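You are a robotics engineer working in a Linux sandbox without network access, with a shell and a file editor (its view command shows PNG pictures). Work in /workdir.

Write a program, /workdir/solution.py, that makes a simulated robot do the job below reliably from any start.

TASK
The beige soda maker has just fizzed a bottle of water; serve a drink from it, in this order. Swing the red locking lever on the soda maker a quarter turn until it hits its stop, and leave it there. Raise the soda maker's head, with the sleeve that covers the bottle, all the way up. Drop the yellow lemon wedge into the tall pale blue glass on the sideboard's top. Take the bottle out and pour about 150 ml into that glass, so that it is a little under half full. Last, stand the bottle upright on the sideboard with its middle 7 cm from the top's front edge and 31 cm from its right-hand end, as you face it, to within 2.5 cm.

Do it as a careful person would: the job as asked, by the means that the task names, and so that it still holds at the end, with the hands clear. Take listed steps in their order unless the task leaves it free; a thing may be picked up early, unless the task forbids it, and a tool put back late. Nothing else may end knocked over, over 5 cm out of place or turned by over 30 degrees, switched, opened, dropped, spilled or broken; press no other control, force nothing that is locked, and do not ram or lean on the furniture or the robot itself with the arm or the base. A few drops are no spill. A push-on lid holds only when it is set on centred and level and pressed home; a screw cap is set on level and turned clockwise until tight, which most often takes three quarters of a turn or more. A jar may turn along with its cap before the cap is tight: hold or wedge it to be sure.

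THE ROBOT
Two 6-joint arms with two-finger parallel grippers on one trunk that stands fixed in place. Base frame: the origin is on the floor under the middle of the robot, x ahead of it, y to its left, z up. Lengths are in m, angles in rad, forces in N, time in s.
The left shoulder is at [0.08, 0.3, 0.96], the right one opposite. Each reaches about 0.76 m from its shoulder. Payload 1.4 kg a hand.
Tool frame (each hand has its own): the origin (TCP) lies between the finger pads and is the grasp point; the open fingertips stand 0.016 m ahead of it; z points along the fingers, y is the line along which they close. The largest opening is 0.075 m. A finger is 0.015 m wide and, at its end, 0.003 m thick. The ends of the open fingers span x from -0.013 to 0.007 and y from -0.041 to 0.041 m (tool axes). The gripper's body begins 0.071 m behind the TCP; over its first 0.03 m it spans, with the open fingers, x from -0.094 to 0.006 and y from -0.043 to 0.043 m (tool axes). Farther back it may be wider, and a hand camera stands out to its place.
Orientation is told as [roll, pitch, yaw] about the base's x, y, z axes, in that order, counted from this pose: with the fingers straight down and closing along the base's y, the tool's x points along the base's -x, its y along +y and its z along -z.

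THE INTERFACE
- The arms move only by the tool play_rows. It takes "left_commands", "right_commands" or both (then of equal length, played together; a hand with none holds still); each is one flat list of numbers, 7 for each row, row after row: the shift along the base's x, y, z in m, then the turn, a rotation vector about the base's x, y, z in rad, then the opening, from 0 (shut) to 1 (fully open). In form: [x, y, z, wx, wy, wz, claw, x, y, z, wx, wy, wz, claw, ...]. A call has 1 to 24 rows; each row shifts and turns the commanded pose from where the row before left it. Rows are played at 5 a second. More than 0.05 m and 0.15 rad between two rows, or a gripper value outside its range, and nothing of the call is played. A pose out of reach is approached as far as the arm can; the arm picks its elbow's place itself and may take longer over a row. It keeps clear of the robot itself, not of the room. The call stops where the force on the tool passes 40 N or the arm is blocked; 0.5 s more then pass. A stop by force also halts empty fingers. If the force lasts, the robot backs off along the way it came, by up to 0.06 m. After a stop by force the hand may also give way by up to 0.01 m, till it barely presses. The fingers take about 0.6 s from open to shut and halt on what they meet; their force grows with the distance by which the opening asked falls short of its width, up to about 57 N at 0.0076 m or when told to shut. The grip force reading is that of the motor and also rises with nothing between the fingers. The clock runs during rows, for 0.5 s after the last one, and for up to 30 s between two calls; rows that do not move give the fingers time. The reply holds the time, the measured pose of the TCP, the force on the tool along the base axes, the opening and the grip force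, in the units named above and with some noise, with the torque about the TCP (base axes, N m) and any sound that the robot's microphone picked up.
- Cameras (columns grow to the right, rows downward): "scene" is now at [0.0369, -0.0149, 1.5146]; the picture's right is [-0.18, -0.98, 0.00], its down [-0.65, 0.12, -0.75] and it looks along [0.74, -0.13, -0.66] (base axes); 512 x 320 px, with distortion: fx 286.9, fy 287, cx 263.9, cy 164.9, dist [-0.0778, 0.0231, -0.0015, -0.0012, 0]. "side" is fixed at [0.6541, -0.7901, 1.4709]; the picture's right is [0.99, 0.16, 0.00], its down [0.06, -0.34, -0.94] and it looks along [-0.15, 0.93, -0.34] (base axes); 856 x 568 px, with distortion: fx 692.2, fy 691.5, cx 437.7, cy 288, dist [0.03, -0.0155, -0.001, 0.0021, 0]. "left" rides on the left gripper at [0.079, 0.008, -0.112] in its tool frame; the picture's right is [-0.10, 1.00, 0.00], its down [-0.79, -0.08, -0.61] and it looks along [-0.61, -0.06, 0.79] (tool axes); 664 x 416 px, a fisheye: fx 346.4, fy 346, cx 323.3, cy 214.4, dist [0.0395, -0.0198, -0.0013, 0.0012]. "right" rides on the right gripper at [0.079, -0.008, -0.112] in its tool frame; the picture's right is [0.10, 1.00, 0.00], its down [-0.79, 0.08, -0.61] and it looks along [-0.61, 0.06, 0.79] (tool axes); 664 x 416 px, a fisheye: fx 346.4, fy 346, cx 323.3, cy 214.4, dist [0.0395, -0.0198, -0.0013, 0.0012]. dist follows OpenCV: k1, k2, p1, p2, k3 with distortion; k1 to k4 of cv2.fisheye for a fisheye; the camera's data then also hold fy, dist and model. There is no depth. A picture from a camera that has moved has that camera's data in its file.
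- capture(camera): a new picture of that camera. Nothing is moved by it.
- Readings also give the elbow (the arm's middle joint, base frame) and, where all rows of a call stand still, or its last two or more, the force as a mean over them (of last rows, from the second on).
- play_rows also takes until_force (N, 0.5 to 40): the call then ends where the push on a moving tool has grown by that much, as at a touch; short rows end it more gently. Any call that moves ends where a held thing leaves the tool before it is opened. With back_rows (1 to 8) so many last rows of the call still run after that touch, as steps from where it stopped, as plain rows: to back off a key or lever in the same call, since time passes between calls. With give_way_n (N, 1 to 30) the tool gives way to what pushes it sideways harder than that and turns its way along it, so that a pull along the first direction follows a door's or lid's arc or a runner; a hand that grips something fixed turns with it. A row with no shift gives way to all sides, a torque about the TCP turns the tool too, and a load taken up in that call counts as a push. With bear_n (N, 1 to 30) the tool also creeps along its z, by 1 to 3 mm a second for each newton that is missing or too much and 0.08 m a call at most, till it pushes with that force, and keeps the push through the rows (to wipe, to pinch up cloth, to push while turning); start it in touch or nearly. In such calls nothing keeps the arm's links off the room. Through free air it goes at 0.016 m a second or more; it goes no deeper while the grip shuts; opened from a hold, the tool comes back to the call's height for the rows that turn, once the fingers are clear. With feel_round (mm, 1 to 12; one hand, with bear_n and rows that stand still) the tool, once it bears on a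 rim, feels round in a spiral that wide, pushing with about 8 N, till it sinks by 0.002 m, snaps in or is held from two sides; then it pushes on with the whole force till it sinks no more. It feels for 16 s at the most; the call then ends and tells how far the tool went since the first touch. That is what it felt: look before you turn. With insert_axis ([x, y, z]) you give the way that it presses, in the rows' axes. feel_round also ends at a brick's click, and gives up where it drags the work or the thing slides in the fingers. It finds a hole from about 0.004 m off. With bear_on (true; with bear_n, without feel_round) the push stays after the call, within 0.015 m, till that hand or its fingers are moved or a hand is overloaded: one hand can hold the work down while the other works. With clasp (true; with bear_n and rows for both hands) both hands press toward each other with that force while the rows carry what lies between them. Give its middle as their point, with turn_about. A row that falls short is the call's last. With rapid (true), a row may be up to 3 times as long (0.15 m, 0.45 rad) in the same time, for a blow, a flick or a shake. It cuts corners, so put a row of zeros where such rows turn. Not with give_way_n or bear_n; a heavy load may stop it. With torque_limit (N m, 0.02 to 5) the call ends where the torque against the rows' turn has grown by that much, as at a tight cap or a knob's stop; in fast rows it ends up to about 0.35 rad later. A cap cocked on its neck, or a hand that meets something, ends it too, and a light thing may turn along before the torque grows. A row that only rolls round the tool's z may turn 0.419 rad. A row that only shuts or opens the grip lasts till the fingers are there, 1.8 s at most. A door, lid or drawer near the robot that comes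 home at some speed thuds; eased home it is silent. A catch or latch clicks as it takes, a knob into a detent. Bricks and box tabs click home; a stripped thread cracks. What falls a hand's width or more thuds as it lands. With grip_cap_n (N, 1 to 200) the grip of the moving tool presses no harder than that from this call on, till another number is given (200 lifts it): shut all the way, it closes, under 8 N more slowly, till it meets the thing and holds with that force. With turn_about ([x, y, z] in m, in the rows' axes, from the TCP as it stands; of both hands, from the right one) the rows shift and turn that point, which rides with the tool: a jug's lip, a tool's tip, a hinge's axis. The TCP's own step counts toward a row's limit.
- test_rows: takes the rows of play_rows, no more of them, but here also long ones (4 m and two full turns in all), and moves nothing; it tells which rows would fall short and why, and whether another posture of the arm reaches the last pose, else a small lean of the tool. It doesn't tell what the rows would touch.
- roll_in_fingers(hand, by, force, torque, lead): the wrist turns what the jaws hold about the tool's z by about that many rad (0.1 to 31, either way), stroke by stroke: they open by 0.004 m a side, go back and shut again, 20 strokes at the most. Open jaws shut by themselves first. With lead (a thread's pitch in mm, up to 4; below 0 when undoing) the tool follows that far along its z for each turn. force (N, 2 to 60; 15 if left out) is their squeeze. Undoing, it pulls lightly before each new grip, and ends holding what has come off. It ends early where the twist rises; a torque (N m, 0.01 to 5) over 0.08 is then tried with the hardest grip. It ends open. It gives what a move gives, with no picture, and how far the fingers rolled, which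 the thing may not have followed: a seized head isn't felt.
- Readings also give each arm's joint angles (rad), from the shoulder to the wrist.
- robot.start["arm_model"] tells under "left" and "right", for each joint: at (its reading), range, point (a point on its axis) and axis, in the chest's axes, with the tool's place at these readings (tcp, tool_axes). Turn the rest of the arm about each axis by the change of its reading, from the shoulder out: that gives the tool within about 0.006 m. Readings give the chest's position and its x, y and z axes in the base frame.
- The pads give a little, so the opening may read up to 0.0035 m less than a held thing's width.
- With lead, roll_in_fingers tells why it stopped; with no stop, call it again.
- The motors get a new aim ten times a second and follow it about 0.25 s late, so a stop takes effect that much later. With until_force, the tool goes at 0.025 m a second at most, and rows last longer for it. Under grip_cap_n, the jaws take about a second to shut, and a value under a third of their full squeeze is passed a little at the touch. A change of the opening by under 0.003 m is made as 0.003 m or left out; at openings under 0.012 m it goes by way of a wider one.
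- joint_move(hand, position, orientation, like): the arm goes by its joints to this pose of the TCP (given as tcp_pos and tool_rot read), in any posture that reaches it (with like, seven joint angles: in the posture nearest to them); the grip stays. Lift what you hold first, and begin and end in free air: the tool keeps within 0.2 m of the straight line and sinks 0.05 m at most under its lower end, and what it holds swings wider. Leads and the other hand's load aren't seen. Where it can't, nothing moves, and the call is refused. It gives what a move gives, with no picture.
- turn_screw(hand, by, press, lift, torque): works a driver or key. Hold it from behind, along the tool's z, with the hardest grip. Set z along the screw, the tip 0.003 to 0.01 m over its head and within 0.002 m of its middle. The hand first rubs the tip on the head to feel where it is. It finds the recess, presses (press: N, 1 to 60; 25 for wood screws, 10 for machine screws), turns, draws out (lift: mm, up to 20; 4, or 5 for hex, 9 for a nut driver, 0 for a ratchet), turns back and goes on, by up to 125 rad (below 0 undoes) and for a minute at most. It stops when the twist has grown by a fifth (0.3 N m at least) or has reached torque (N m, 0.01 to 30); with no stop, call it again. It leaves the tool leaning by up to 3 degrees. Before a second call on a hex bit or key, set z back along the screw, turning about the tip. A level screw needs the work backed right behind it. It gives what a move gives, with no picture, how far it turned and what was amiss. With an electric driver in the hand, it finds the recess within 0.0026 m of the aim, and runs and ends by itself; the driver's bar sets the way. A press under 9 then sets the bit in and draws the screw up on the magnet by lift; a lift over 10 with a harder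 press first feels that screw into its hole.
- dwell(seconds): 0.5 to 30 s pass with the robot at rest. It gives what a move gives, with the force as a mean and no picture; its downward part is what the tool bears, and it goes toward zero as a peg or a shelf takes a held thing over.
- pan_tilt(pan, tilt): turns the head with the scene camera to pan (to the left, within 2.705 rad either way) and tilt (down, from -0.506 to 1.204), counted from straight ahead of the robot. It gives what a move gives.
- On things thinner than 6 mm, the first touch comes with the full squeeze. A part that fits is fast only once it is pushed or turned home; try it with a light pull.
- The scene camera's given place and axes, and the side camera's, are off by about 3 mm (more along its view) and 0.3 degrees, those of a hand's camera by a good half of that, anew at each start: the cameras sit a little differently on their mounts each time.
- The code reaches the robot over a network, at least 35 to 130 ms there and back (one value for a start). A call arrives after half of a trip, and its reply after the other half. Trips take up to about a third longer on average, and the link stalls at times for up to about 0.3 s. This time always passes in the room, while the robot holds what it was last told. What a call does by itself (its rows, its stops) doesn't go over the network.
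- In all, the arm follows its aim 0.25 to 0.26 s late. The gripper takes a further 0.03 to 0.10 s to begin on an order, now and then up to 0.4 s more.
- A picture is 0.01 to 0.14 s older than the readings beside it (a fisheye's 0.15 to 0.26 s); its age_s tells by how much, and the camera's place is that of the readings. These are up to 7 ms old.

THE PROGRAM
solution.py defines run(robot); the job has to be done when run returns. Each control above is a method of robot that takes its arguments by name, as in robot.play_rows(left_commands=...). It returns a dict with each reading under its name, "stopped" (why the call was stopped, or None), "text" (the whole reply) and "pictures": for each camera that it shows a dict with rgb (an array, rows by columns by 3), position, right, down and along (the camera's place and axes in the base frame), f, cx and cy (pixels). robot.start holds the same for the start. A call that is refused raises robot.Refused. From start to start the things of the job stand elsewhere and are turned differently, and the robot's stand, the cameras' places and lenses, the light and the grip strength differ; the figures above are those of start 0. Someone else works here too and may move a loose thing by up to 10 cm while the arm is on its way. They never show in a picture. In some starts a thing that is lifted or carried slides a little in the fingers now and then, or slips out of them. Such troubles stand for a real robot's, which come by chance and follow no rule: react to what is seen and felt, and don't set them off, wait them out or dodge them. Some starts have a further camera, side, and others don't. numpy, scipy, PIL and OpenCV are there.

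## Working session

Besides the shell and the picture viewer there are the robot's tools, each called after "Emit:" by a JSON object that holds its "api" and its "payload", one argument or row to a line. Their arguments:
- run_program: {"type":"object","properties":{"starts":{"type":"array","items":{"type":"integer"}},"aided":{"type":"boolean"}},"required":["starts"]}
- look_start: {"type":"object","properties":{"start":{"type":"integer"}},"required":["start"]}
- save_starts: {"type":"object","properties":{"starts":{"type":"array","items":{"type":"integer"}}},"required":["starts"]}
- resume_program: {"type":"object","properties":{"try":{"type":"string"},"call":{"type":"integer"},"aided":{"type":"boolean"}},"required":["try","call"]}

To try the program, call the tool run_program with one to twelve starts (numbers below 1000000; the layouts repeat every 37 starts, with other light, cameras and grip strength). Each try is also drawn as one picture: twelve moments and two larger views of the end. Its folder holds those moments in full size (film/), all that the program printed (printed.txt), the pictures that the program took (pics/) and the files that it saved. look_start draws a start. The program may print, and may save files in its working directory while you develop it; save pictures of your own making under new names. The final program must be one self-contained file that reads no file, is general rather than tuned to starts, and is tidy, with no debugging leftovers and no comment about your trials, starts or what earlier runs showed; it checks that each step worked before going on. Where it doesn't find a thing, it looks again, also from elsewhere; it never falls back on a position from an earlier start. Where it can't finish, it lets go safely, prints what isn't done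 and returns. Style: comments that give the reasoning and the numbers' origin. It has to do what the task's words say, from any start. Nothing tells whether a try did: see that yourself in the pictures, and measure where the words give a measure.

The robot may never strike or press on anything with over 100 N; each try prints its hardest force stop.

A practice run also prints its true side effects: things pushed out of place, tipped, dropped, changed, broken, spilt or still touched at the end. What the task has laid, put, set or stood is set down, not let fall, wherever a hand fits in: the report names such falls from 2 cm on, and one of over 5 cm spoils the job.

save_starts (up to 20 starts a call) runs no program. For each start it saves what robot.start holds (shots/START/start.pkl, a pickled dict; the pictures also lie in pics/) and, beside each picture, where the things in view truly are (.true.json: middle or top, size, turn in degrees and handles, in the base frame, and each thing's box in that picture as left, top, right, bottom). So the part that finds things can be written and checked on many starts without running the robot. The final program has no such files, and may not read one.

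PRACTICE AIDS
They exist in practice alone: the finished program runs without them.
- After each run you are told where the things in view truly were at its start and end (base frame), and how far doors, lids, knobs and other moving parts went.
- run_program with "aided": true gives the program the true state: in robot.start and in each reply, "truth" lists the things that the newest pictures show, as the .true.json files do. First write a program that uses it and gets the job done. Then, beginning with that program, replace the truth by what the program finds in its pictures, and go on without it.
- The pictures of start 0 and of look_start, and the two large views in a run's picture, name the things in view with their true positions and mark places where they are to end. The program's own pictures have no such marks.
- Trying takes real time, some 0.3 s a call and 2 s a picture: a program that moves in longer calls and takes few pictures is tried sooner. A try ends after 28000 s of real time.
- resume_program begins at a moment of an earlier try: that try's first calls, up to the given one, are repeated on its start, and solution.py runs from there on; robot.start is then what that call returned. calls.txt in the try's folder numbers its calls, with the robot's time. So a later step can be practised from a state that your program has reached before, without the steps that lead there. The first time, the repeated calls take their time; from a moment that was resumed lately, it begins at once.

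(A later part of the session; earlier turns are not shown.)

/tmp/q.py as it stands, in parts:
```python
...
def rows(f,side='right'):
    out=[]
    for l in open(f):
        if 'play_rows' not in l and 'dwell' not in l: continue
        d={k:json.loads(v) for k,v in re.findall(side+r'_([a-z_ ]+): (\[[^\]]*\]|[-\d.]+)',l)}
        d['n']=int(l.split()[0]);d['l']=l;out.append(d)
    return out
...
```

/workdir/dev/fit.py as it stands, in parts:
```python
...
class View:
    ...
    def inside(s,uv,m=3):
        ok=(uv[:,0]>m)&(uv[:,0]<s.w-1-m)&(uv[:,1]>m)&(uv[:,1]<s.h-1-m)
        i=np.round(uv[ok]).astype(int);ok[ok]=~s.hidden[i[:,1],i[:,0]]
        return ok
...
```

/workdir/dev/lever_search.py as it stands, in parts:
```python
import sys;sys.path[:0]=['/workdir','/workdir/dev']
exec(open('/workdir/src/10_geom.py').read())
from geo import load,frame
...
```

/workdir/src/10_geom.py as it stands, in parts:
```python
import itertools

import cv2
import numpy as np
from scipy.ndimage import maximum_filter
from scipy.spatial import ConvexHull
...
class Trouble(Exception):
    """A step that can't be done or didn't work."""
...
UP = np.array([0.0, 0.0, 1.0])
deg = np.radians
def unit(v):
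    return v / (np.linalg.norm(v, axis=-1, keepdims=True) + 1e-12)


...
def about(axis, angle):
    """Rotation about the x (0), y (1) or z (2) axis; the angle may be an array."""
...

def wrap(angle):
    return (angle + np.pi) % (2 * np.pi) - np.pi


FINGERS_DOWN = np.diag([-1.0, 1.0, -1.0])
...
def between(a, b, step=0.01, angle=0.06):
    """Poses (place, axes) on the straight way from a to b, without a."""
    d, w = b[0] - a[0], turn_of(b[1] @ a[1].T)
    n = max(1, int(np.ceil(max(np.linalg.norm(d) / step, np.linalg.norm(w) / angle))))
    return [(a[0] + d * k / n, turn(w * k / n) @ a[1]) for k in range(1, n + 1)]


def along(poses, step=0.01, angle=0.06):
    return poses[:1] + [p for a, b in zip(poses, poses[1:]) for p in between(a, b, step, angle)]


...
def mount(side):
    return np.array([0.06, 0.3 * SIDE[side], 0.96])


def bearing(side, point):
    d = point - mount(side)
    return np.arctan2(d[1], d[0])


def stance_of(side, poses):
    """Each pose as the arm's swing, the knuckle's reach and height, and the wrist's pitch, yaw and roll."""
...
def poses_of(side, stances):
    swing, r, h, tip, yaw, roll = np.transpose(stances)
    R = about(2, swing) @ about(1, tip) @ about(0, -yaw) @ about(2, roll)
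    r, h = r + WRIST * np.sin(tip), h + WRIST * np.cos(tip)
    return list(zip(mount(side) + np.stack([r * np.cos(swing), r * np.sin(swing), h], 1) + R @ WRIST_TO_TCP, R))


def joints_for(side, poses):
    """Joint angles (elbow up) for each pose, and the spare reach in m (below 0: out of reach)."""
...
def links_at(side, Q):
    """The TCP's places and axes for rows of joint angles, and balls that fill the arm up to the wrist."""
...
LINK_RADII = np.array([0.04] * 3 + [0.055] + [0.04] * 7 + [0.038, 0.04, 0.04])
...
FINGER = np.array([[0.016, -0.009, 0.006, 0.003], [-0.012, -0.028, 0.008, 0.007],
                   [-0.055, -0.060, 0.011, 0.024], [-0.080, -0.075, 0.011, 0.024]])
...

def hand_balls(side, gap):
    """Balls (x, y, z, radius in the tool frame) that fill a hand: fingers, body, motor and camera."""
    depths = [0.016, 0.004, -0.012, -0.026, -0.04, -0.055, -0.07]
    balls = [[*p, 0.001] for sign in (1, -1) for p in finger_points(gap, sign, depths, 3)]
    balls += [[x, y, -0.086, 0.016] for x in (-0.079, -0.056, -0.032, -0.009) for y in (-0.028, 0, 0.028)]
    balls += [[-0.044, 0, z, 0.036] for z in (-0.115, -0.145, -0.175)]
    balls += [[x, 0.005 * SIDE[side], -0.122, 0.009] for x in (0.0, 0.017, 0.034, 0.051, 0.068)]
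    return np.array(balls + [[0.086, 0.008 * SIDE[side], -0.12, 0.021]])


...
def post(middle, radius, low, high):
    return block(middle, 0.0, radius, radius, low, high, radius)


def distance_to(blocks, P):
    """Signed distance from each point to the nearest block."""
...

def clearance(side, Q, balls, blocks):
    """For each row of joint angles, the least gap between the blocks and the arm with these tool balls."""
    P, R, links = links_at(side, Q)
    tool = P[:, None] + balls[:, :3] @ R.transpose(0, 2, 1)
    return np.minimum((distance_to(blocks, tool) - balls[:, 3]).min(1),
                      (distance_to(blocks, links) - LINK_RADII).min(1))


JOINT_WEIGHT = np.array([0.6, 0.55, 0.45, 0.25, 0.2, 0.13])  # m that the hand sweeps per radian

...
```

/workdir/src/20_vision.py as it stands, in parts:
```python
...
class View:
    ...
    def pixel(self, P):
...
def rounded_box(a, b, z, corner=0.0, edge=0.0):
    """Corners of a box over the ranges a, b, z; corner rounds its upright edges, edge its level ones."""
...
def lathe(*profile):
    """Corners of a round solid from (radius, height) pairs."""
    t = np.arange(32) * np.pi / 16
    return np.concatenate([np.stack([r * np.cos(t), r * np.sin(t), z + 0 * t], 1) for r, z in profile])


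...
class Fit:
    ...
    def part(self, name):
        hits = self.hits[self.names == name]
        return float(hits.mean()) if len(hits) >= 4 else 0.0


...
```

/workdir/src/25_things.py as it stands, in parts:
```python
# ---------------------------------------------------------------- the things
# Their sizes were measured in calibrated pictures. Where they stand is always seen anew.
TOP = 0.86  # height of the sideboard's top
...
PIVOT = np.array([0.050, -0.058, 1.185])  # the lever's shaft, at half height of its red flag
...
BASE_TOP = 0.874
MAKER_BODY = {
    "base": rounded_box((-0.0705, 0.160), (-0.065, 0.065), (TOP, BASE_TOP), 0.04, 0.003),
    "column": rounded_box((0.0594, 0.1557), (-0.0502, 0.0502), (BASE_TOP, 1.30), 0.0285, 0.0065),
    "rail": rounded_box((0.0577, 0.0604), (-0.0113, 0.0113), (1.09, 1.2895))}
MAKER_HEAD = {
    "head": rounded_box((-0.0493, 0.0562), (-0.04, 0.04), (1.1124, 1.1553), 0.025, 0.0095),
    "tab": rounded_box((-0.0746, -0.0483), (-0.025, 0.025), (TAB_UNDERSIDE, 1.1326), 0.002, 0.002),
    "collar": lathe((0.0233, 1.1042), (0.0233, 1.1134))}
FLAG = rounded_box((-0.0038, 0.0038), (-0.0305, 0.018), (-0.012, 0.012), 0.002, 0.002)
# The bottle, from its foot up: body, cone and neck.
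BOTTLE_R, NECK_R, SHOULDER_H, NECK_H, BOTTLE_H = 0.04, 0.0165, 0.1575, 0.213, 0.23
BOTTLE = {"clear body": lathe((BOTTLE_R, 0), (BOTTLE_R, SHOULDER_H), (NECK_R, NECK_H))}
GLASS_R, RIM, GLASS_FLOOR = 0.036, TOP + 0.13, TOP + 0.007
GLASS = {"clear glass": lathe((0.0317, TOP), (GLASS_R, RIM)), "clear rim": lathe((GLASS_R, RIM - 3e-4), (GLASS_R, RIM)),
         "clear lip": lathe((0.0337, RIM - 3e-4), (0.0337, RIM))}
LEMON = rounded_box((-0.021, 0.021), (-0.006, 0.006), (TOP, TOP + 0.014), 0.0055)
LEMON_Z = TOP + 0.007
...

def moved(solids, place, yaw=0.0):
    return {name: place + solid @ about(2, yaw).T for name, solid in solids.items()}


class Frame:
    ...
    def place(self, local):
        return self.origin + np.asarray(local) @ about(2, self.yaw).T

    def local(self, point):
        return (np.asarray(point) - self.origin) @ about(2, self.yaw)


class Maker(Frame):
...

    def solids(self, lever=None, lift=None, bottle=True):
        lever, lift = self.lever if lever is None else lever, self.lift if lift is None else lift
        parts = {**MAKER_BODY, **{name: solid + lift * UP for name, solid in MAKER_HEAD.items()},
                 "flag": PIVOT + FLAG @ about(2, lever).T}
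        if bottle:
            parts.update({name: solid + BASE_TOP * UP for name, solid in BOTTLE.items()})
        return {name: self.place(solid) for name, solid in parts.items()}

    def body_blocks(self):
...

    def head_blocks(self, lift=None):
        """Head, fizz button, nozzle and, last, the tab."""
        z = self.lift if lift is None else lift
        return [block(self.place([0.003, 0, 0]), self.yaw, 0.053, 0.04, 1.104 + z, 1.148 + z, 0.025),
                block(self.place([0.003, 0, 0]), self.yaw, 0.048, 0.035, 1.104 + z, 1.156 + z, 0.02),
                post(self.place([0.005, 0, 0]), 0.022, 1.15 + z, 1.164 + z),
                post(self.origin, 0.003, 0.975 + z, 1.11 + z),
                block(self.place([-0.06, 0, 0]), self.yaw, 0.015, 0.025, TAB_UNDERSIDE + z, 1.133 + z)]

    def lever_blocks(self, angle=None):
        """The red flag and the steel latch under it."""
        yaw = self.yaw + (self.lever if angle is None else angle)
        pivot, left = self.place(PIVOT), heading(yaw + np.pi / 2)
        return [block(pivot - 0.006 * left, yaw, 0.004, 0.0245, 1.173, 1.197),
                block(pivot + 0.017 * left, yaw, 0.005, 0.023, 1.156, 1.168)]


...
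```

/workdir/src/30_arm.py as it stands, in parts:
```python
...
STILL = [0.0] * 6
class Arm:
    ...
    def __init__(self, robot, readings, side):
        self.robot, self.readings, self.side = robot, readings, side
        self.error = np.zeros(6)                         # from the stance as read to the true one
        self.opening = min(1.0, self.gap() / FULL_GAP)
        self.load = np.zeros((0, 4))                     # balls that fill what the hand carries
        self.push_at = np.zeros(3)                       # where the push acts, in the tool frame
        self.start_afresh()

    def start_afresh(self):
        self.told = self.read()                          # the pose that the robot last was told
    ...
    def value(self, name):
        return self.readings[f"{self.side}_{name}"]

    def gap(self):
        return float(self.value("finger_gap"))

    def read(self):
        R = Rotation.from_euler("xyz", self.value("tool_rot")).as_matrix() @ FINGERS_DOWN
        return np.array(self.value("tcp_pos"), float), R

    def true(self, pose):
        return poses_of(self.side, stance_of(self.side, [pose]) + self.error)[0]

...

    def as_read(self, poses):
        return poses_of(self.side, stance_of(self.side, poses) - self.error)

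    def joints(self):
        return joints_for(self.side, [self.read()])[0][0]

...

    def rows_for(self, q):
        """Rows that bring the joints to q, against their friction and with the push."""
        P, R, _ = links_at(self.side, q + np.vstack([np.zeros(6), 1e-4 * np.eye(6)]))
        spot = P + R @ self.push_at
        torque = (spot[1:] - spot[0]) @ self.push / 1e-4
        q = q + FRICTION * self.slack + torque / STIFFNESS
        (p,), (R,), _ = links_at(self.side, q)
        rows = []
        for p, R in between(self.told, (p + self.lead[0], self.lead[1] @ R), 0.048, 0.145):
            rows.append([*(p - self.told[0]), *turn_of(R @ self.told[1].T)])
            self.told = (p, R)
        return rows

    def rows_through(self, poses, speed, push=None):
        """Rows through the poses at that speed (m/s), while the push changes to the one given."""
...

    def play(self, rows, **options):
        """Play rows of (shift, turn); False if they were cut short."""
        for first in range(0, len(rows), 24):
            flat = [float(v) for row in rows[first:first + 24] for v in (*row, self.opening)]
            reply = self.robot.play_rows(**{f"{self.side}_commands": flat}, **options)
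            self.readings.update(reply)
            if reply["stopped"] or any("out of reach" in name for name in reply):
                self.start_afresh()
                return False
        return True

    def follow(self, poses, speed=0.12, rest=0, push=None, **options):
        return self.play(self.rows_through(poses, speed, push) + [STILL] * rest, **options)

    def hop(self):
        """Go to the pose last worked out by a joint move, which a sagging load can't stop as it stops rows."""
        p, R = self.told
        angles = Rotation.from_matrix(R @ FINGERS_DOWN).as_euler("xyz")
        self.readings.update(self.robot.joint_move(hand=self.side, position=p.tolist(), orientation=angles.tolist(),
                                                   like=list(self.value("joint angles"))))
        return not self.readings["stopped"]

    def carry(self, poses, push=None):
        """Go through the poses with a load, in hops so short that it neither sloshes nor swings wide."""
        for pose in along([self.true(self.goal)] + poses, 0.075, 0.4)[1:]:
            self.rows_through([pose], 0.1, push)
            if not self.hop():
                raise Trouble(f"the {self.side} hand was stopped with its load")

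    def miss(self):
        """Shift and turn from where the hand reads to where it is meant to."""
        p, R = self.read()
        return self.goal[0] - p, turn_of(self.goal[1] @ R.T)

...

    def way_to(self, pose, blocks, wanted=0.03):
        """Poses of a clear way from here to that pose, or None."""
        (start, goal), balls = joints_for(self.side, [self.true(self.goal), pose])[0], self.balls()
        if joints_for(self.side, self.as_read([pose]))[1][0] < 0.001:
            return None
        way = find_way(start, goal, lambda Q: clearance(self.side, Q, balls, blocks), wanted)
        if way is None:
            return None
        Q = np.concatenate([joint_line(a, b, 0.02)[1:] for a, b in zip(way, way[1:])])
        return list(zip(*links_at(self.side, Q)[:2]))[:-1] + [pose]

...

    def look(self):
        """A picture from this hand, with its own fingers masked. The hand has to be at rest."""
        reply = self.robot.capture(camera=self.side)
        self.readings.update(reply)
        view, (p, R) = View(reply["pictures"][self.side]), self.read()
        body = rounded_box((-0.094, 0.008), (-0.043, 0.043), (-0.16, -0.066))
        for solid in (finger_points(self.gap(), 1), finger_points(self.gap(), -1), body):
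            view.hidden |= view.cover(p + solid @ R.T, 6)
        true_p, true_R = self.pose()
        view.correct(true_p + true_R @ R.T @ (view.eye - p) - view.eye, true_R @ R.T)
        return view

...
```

View /workdir/v/a.png

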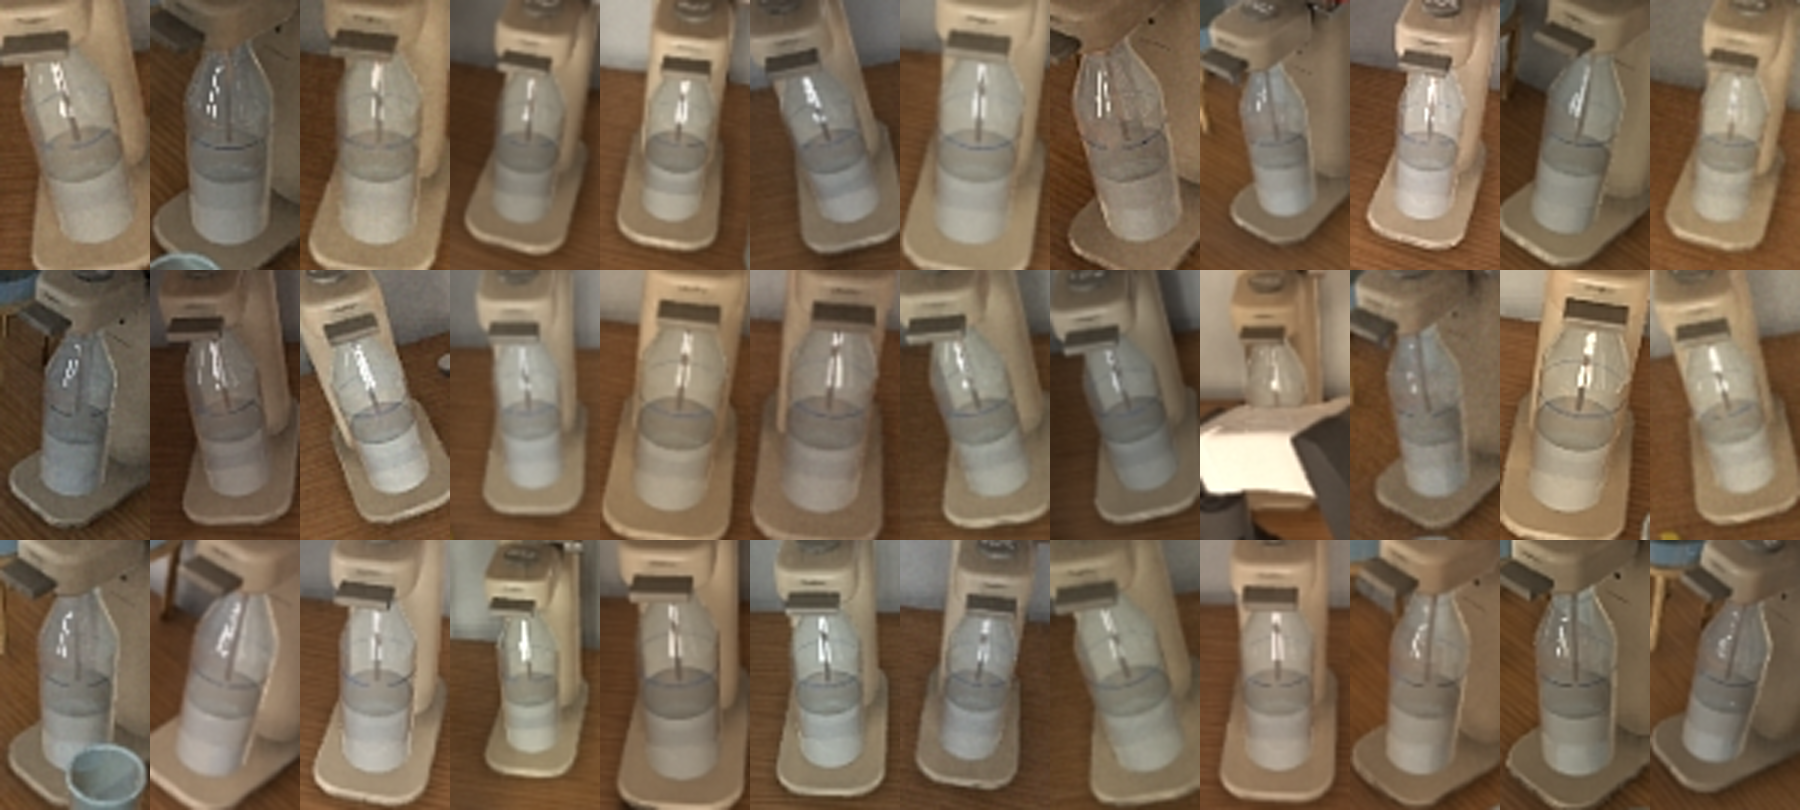

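```bash
cd /workdir && cp -r src /tmp/src_old && python3 - <<'E'
s=open('src/10_geom.py').read()
i=s.index('JOINT_WEIGHT = ')
s=s[:i].rstrip()+'\n\n\n'
s=s.replace('''def wrap(angle):
    return (angle + np.pi) % (2 * np.pi) - np.pi
''','''def level(v):
    """The level direction that v points in."""
    return unit(v * [1, 1, 0])


def azimuth(v):
    return np.arctan2(v[1], v[0])


def wrap(angle):
    return (angle + np.pi) % (2 * np.pi) - np.pi
''')
s=s.replace('''def bearing(side, point):
    d = point - mount(side)
    return np.arctan2(d[1], d[0])
''','''def bearing(side, point):
    return azimuth(point - mount(side))
''')
s=s.replace('''def hand_balls(side, gap):''','''def inside_finger(local):
    """How far points of the tool frame lie within the fingers' outline, seen along the line of closing."""
    x, z = local[..., 0], local[..., 2]
    x0, x1 = (np.interp(-z, -FINGER[:, 0], FINGER[:, k]) for k in (1, 2))
    return np.minimum(np.minimum(0.83 * (x - x0), x1 - x), FINGER[0, 0] - z)  # that edge slants by 34 degrees


@functools.lru_cache(None)
def hand_balls(side, gap):''')
s=s.replace('import itertools\n','import functools\nimport itertools\n').replace('import maximum_filter','import gaussian_filter, maximum_filter')
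s=s.replace('''def clearance(side, Q, balls, blocks):
    """For each row of joint angles, the least gap between the blocks and the arm with these tool balls."""
    P, R, links = links_at(side, Q)
    tool = P[:, None] + balls[:, :3] @ R.transpose(0, 2, 1)
    return np.minimum((distance_to(blocks, tool) - balls[:, 3]).min(1),
                      (distance_to(blocks, links) - LINK_RADII).min(1))
''','''def gaps_to(blocks, poses, balls):
    """For each pose, the least gap between the blocks and balls that ride with the tool."""
    centres = np.array([p + balls[:, :3] @ R.T for p, R in poses])
    return (distance_to(blocks, centres) - balls[:, 3]).min(1)


def clearance(side, poses, balls, blocks):
    """The same for the whole arm. Its links count 0.01 m thicker, since no camera checks where they are."""
    links = links_at(side, joints_for(side, poses)[0])[2]
    return np.minimum(gaps_to(blocks, poses, balls), (distance_to(blocks, links) - LINK_RADII - 0.01).min(1))
''')
open('src/10_geom.py','w').write(s)

s=open('src/20_vision.py').read()
s=s.replace('''        hits = self.hits[self.names == name]''','''        hits = self.hits[np.char.startswith(self.names, name)]''')
i=s.index('# ---------------------------------------------------------------- the things') if '- the things' in s else None
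open('src/20_vision.py','w').write(s)

s=open('src/25_things.py').read()
s=s.replace('''FLAG = rounded_box((-0.0038, 0.0038), (-0.0305, 0.018), (-0.012, 0.012), 0.002, 0.002)
''','''FLAG = rounded_box((-0.0038, 0.0038), (-0.0305, 0.018), (-0.012, 0.012), 0.002, 0.002)
LATCH_TOP, HEAD_UNDERSIDE = 1.168, 1.1124
''')
s=s.replace('''BOTTLE = {"clear body": lathe((BOTTLE_R, 0), (BOTTLE_R, SHOULDER_H), (NECK_R, NECK_H))}''','''BOTTLE = {"clear bottle": lathe((BOTTLE_R, 0), (BOTTLE_R, SHOULDER_H), (NECK_R, NECK_H))}''')
s=s.replace('''GLASS = {"clear glass": lathe((0.0317, TOP), (GLASS_R, RIM)), "clear rim": lathe((GLASS_R, RIM - 3e-4), (GLASS_R, RIM)),
         "clear lip": lathe((0.0337, RIM - 3e-4), (0.0337, RIM))}''','''GLASS = {"clear glass": lathe((0.0317, TOP), (GLASS_R, RIM)),
         "clear glass, outer rim": lathe((GLASS_R, RIM - 3e-4), (GLASS_R, RIM)),
         "clear glass, inner rim": lathe((0.0337, RIM - 3e-4), (0.0337, RIM))}''')
s=s.replace('''def moved(solids, place, yaw=0.0):
    return {name: place + solid @ about(2, yaw).T for name, solid in solids.items()}
''','''def moved(solids, place):
    return {name: place + solid for name, solid in solids.items()}


def glass_inside(z):
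    """The glass's inner radius at that height."""
    return np.interp(z, [GLASS_FLOOR, RIM], [0.0287, 0.0335])


def glass_holds(z):
    """The ml in the glass with the water at that height: a cone's frustum, less 5 ml for the wedge."""
    r0, r = glass_inside(GLASS_FLOOR), glass_inside(z)
    return 1e6 * np.pi / 3 * (z - GLASS_FLOOR) * (r0 * r0 + r0 * r + r * r) - 5


def tilt_that_leaves(ml):
    """The bottle's tilt at which so much lies under its lip, summed over slices of its inside."""
    z, x = np.arange(0.004, BOTTLE_H, 0.001)[:, None], np.arange(-BOTTLE_R, BOTTLE_R, 0.0005)
    lip = NECK_R - 0.0025
    r = np.interp(z, [SHOULDER_H, NECK_H], [BOTTLE_R - 0.001, lip])
    cells = np.sqrt(np.maximum(r * r - x * x, 0))  # twice this in m, by 1 by 0.5 mm, is this in ml
    tilts = deg(np.arange(100, 39, -1.0))
    return np.interp(ml, [cells[(z - BOTTLE_H) * np.cos(t) < (x - lip) * np.sin(t)].sum() for t in tilts], tilts)
''')
s=s.replace('''    def solids(self, lever=None, lift=None, bottle=True):
        lever, lift = self.lever if lever is None else lever, self.lift if lift is None else lift
        parts = {**MAKER_BODY, **{name: solid + lift * UP for name, solid in MAKER_HEAD.items()},
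                 "flag": PIVOT + FLAG @ about(2, lever).T}
        if bottle:
            parts.update({name: solid + BASE_TOP * UP for name, solid in BOTTLE.items()})
        return {name: self.place(solid) for name, solid in parts.items()}
''','''    def solids(self, bottle=True):
        parts = {**MAKER_BODY, **moved(MAKER_HEAD, self.lift * UP), "flag": PIVOT + FLAG @ about(2, self.lever).T,
                 **(moved(BOTTLE, BASE_TOP * UP) if bottle else {})}
        return {name: self.place(solid) for name, solid in parts.items()}

    def changed(self, **numbers):
        x, y, _ = self.origin
        return Maker(**{"x": x, "y": y, "yaw": self.yaw, "lever": self.lever, "lift": self.lift, **numbers})
''')
s=s.replace('''    def head_blocks(self, lift=None):
        """Head, fizz button, nozzle and, last, the tab."""
        z = self.lift if lift is None else lift
''','''    def head_blocks(self):
        """Head, collar, fizz button, nozzle and, last, the tab."""
        z = self.lift
''')
s=s.replace('''0.053, 0.04, 1.104 + z, 1.148 + z, 0.025),''','''0.053, 0.04, 1.119 + z, 1.148 + z, 0.025),''')
s=s.replace('''0.048, 0.035, 1.104 + z, 1.156 + z, 0.02),
''','''0.048, 0.035, HEAD_UNDERSIDE + z, 1.156 + z, 0.02),
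                post(self.origin, 0.0233, 1.104 + z, 1.12 + z),
''')
s=s.replace('''    def lever_blocks(self, angle=None):
        """The red flag and the steel latch under it."""
        yaw = self.yaw + (self.lever if angle is None else angle)
''','''    def lever_blocks(self):
        """The red flag and the steel latch under it."""
        yaw = self.yaw + self.lever
''').replace('0.023, 1.156, 1.168)]','0.023, 1.156, LATCH_TOP)]')
s=s.replace('post(self.origin, 0.003, 0.975 + z','post(self.origin, 0.003, 0.976 + z')
open('src/25_things.py','w').write(s)

s=open('src/30_arm.py').read()
a=s.index('    def joints(self):');b=s.index('    def rows_for(')
s=s[:a]+'''    def spare(self, poses):
        """The reach that is left at each pose."""
        return np.minimum(joints_for(self.side, poses)[1], joints_for(self.side, self.as_read(poses))[1])

    def balls(self, gap):
        return np.vstack([hand_balls(self.side, round(gap, 3)), self.load])

    def hide_in(self, view):
        """Mask this arm in a picture from another camera; 0.015 m more covers the readings' error."""
        p, R = self.pose()
        links, balls = links_at(self.side, joints_for(self.side, [(p, R)])[0])[2][0], self.balls(self.gap())
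        for centre, radius in zip(np.vstack([links, p + balls[:, :3] @ R.T]), np.r_[LINK_RADII, balls[:, 3]]):
            depth = (centre - view.eye) @ view.axes[2]
            if depth > 0.1:
                u, v = view.pixel(centre)
                cv2.circle(view.hidden, (int(u), int(v)), int((radius + 0.015) * view.f / depth), 1, -1)

'''+s[b:]
a=s.index('    def play(');b=s.index('    def miss(')
s=s[:a]+'''    def play(self, rows, **options):
        """Play rows of (shift, turn), and collect what was heard."""
        for first in range(0, len(rows), 24):
            flat = [float(v) for row in rows[first:first + 24] for v in (*row, self.opening)]
            reply = self.robot.play_rows(**{f"{self.side}_commands": flat}, **options)
            self.readings.update(reply)
            self.heard += "".join(line for line in reply["text"].splitlines() if line.startswith("heard"))
            if reply["stopped"] or "out of reach" in reply["text"]:
                self.start_afresh()
                raise Trouble(f"the {self.side} hand was stopped: {reply['stopped'] or 'out of reach'}")

    def follow(self, poses, speed=0.1, rest=0, push=None):
        self.play(self.rows_through(poses, speed, push) + [STILL] * rest)

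    def hop(self):
        """Go to the pose last worked out by a joint move, which a sagging load can't stop as it stops rows."""
        p, R = self.told
        angles = Rotation.from_matrix(R @ FINGERS_DOWN).as_euler("xyz")
        try:
            self.readings.update(self.robot.joint_move(hand=self.side, position=p.tolist(), orientation=angles.tolist(),
                                                       like=list(self.value("joint angles"))))
        except self.robot.Refused as refusal:
            raise Trouble(f"the {self.side} arm can't go there: {refusal}") from None
        if self.readings["stopped"]:
            raise Trouble(f"the {self.side} hand was stopped with its load: {self.readings['stopped']}")

    def carry(self, poses, push=None):
        """Go through the poses with a load, in hops so short that it neither sloshes nor swings wide."""
        for pose in along([self.meant()] + poses, 0.08, 0.45)[1:]:
            self.rows_through([pose], 0.1, push)
            self.hop()

'''+s[b:]
a=s.index('    def way_to(');b=s.index('    def look(')
s=s[:a]+s[b:]
s=s.replace('''    def as_read(self, poses):''','''    def meant(self):
        return self.true(self.goal)

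    def as_read(self, poses):''')
s=s.replace('''        self.start_afresh()

    def start_afresh''','''        self.heard = ""
        self.start_afresh()

    def start_afresh''')
s=s.rstrip()+'''


# ---------------------------------------------------------------- choosing how to move

class Plan:
    """One way of doing a move: a hand, its opening, its poses, and a cost for being awkward."""

    def __init__(self, arm, gap, poses, cost=0.0, **details):
        self.arm, self.gap, self.poses, self.cost = arm, gap, poses, cost
        self.__dict__.update(details)

    def gaps(self, blocks, poses=None):
        return clearance(self.arm.side, poses or self.poses, self.arm.balls(self.gap), blocks)


def best_plan(plans, room, wanted=0.005, least_spare=0.007):
    """The cheapest plan that is in reach and touches nothing, or None.

    room(plan) is its least clearance. A plan costs the more the less of that, and of spare reach, it has."""
    for arm in {plan.arm for plan in plans}:
        own = [plan for plan in plans if plan.arm is arm]
        spare = arm.spare([pose for plan in own for pose in plan.poses])
        for plan, plan.spare in zip(own, np.minimum.reduceat(spare, np.cumsum([0] + [len(p.poses) for p in own[:-1]]))):
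            plan.cost += np.exp(-max(plan.spare, 0) / 0.012)
    best = None
    for plan in sorted((plan for plan in plans if plan.spare > least_spare), key=lambda plan: plan.cost):
        if best and plan.cost >= best.cost - 0.01:
            break
        plan.room = room(plan)
        plan.cost += np.exp(-max(plan.room, 0) / wanted)
        if plan.room > 0 and (not best or plan.cost < best.cost):
            best = plan
    return best


def find_way(arm, start, goal, gap, blocks, costs=lambda poses: 0.0):
    """Poses from start to goal, or None. Where the direct way isn't clear, the arm draws in or rises for it."""
    a, b = stance_of(arm.side, [start, goal])
    plans = []
    for inward, up, share in itertools.product((0, 0.03, 0.06, 0.1, 0.15, 0.22), (0, 0.04, 0.09, 0.16), (0.5, 0.25, 0)):
        if inward or up or share == 0.5:
            vias = [a + (b - a) * t + [0, -inward, up, 0, 0, 0] for t in (share, 1 - share)]
            stances = np.concatenate([[a]] + [np.linspace(c, d, 9)[1:] for c, d in zip([a] + vias, vias + [b])])
            poses = poses_of(arm.side, stances)
            steps = np.linalg.norm(np.diff([p for p, _ in poses], axis=0), axis=1)
            plans.append(Plan(arm, gap, poses, 0.8 * steps.sum() + costs(poses), gone=np.r_[0, np.cumsum(steps)]))

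    def room(plan):
        # The ends are given, however tight they are, so that clearance counts for less near them.
        gaps, from_end = plan.gaps(blocks), np.minimum(plan.gone, plan.gone[-1] - plan.gone)
        lack = np.maximum(0.03 - np.where(plan.gone < plan.gone[-1] / 2, gaps[0], gaps[-1]), 0)
        return (gaps + lack * np.maximum(1 - from_end / 0.08, 0)).min() - 0.008

    best = best_plan(plans, room, 0.015, min(0.004, arm.spare([start])[0] - 0.002))
    return best and best.poses[1:]


def thinned(start, poses, step=0.075, angle=0.42):
    """Few of these poses, the last among them, yet so many that they lie within a hop of each other."""
    kept = [start]
    for pose, after in zip(poses, poses[1:]):
        if len(between(kept[-1], after, step, angle)) > 1:
            kept.append(pose)
    return kept[1:] + poses[-1:]


'''
open('src/30_arm.py','w').write(s)
E
sed -n 1,12p src/25_things.py; tail -5 src/20_vision.py
```

```text
# ---------------------------------------------------------------- the things
# Their sizes were measured in calibrated pictures. Where they stand is always seen anew.

TOP = 0.86  # height of the sideboard's top
# The maker's frame: origin under the nozzle, a toward its back, b to its left, z from the floor.
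PIVOT = np.array([0.050, -0.058, 1.185])  # the lever's shaft, at half height of its red flag
HEAD_TRAVEL = 0.135
TAB_UNDERSIDE = 1.1227
BASE_TOP = 0.874
MAKER_BODY = {
    "base": rounded_box((-0.0705, 0.160), (-0.065, 0.065), (TOP, BASE_TOP), 0.04, 0.003),
    "column": rounded_box((0.0594, 0.1557), (-0.0502, 0.0502), (BASE_TOP, 1.30), 0.0285, 0.0065),
    """The solids as they appear if the camera is off by the shift x[:3] and the turn x[3:6]."""
    R = turn(x[3:6])
    return {name: eye + (solid - eye - x[:3]) @ R for name, solid in solids.items()}
```

```bash
cd /workdir; ls; ls src dev runs 2>/dev/null | head -120; cat build.sh; wc -l src/*
```

```text
__pycache__
build.sh
dev
geo.py
mont.py
pics
runs
shots
solution.py
src
start0
tab.py
v
dev:
__pycache__
calib.py
devlib.py
e1.py
e_both.py
exp_common.py
fit.py
fric.py
kin.py
lag.py
lev.py
lev2.py
lev3.py
lev4.py
lev5.py
lever_search.py
lib.py
model.py
offs.py
rec.py
shape.json
shape1.json
show.py
t1.py
t2.py
t_fill.py
t_scene.py
truth.py

runs:
003_start0
004_start0
005_start23
006_start23
007_start23
008_start23
009_start23
010_start23
011_start23
012_start23
013_start23
014_start0
014_start23
015_start23
016_start23
017_start23
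018_start23
019_start23
020_start23
021_start23
022_start23
023_start23
024_start23
025_start23
026_start23
027_start23
028_start23
029_start23
030_start23
031_start23
032_start23
033_start23
034_start23

src:
10_geom.py
20_vision.py
25_things.py
30_arm.py
40_finding.py
#!/bin/bash
# build.sh exp.py : library + experiment ; build.sh : the final program
cd /workdir
if [ -n "$1" ]; then cat $(ls src/[0-8]*.py) "$1" > solution.py; else cat src/*.py > solution.py; fi
cat $(ls src/[0-8]*.py) > dev/lib.py
python3 -m py_compile solution.py && echo built
  216 src/10_geom.py
  254 src/20_vision.py
  112 src/25_things.py
  235 src/30_arm.py
  113 src/40_finding.py
  930 total
```

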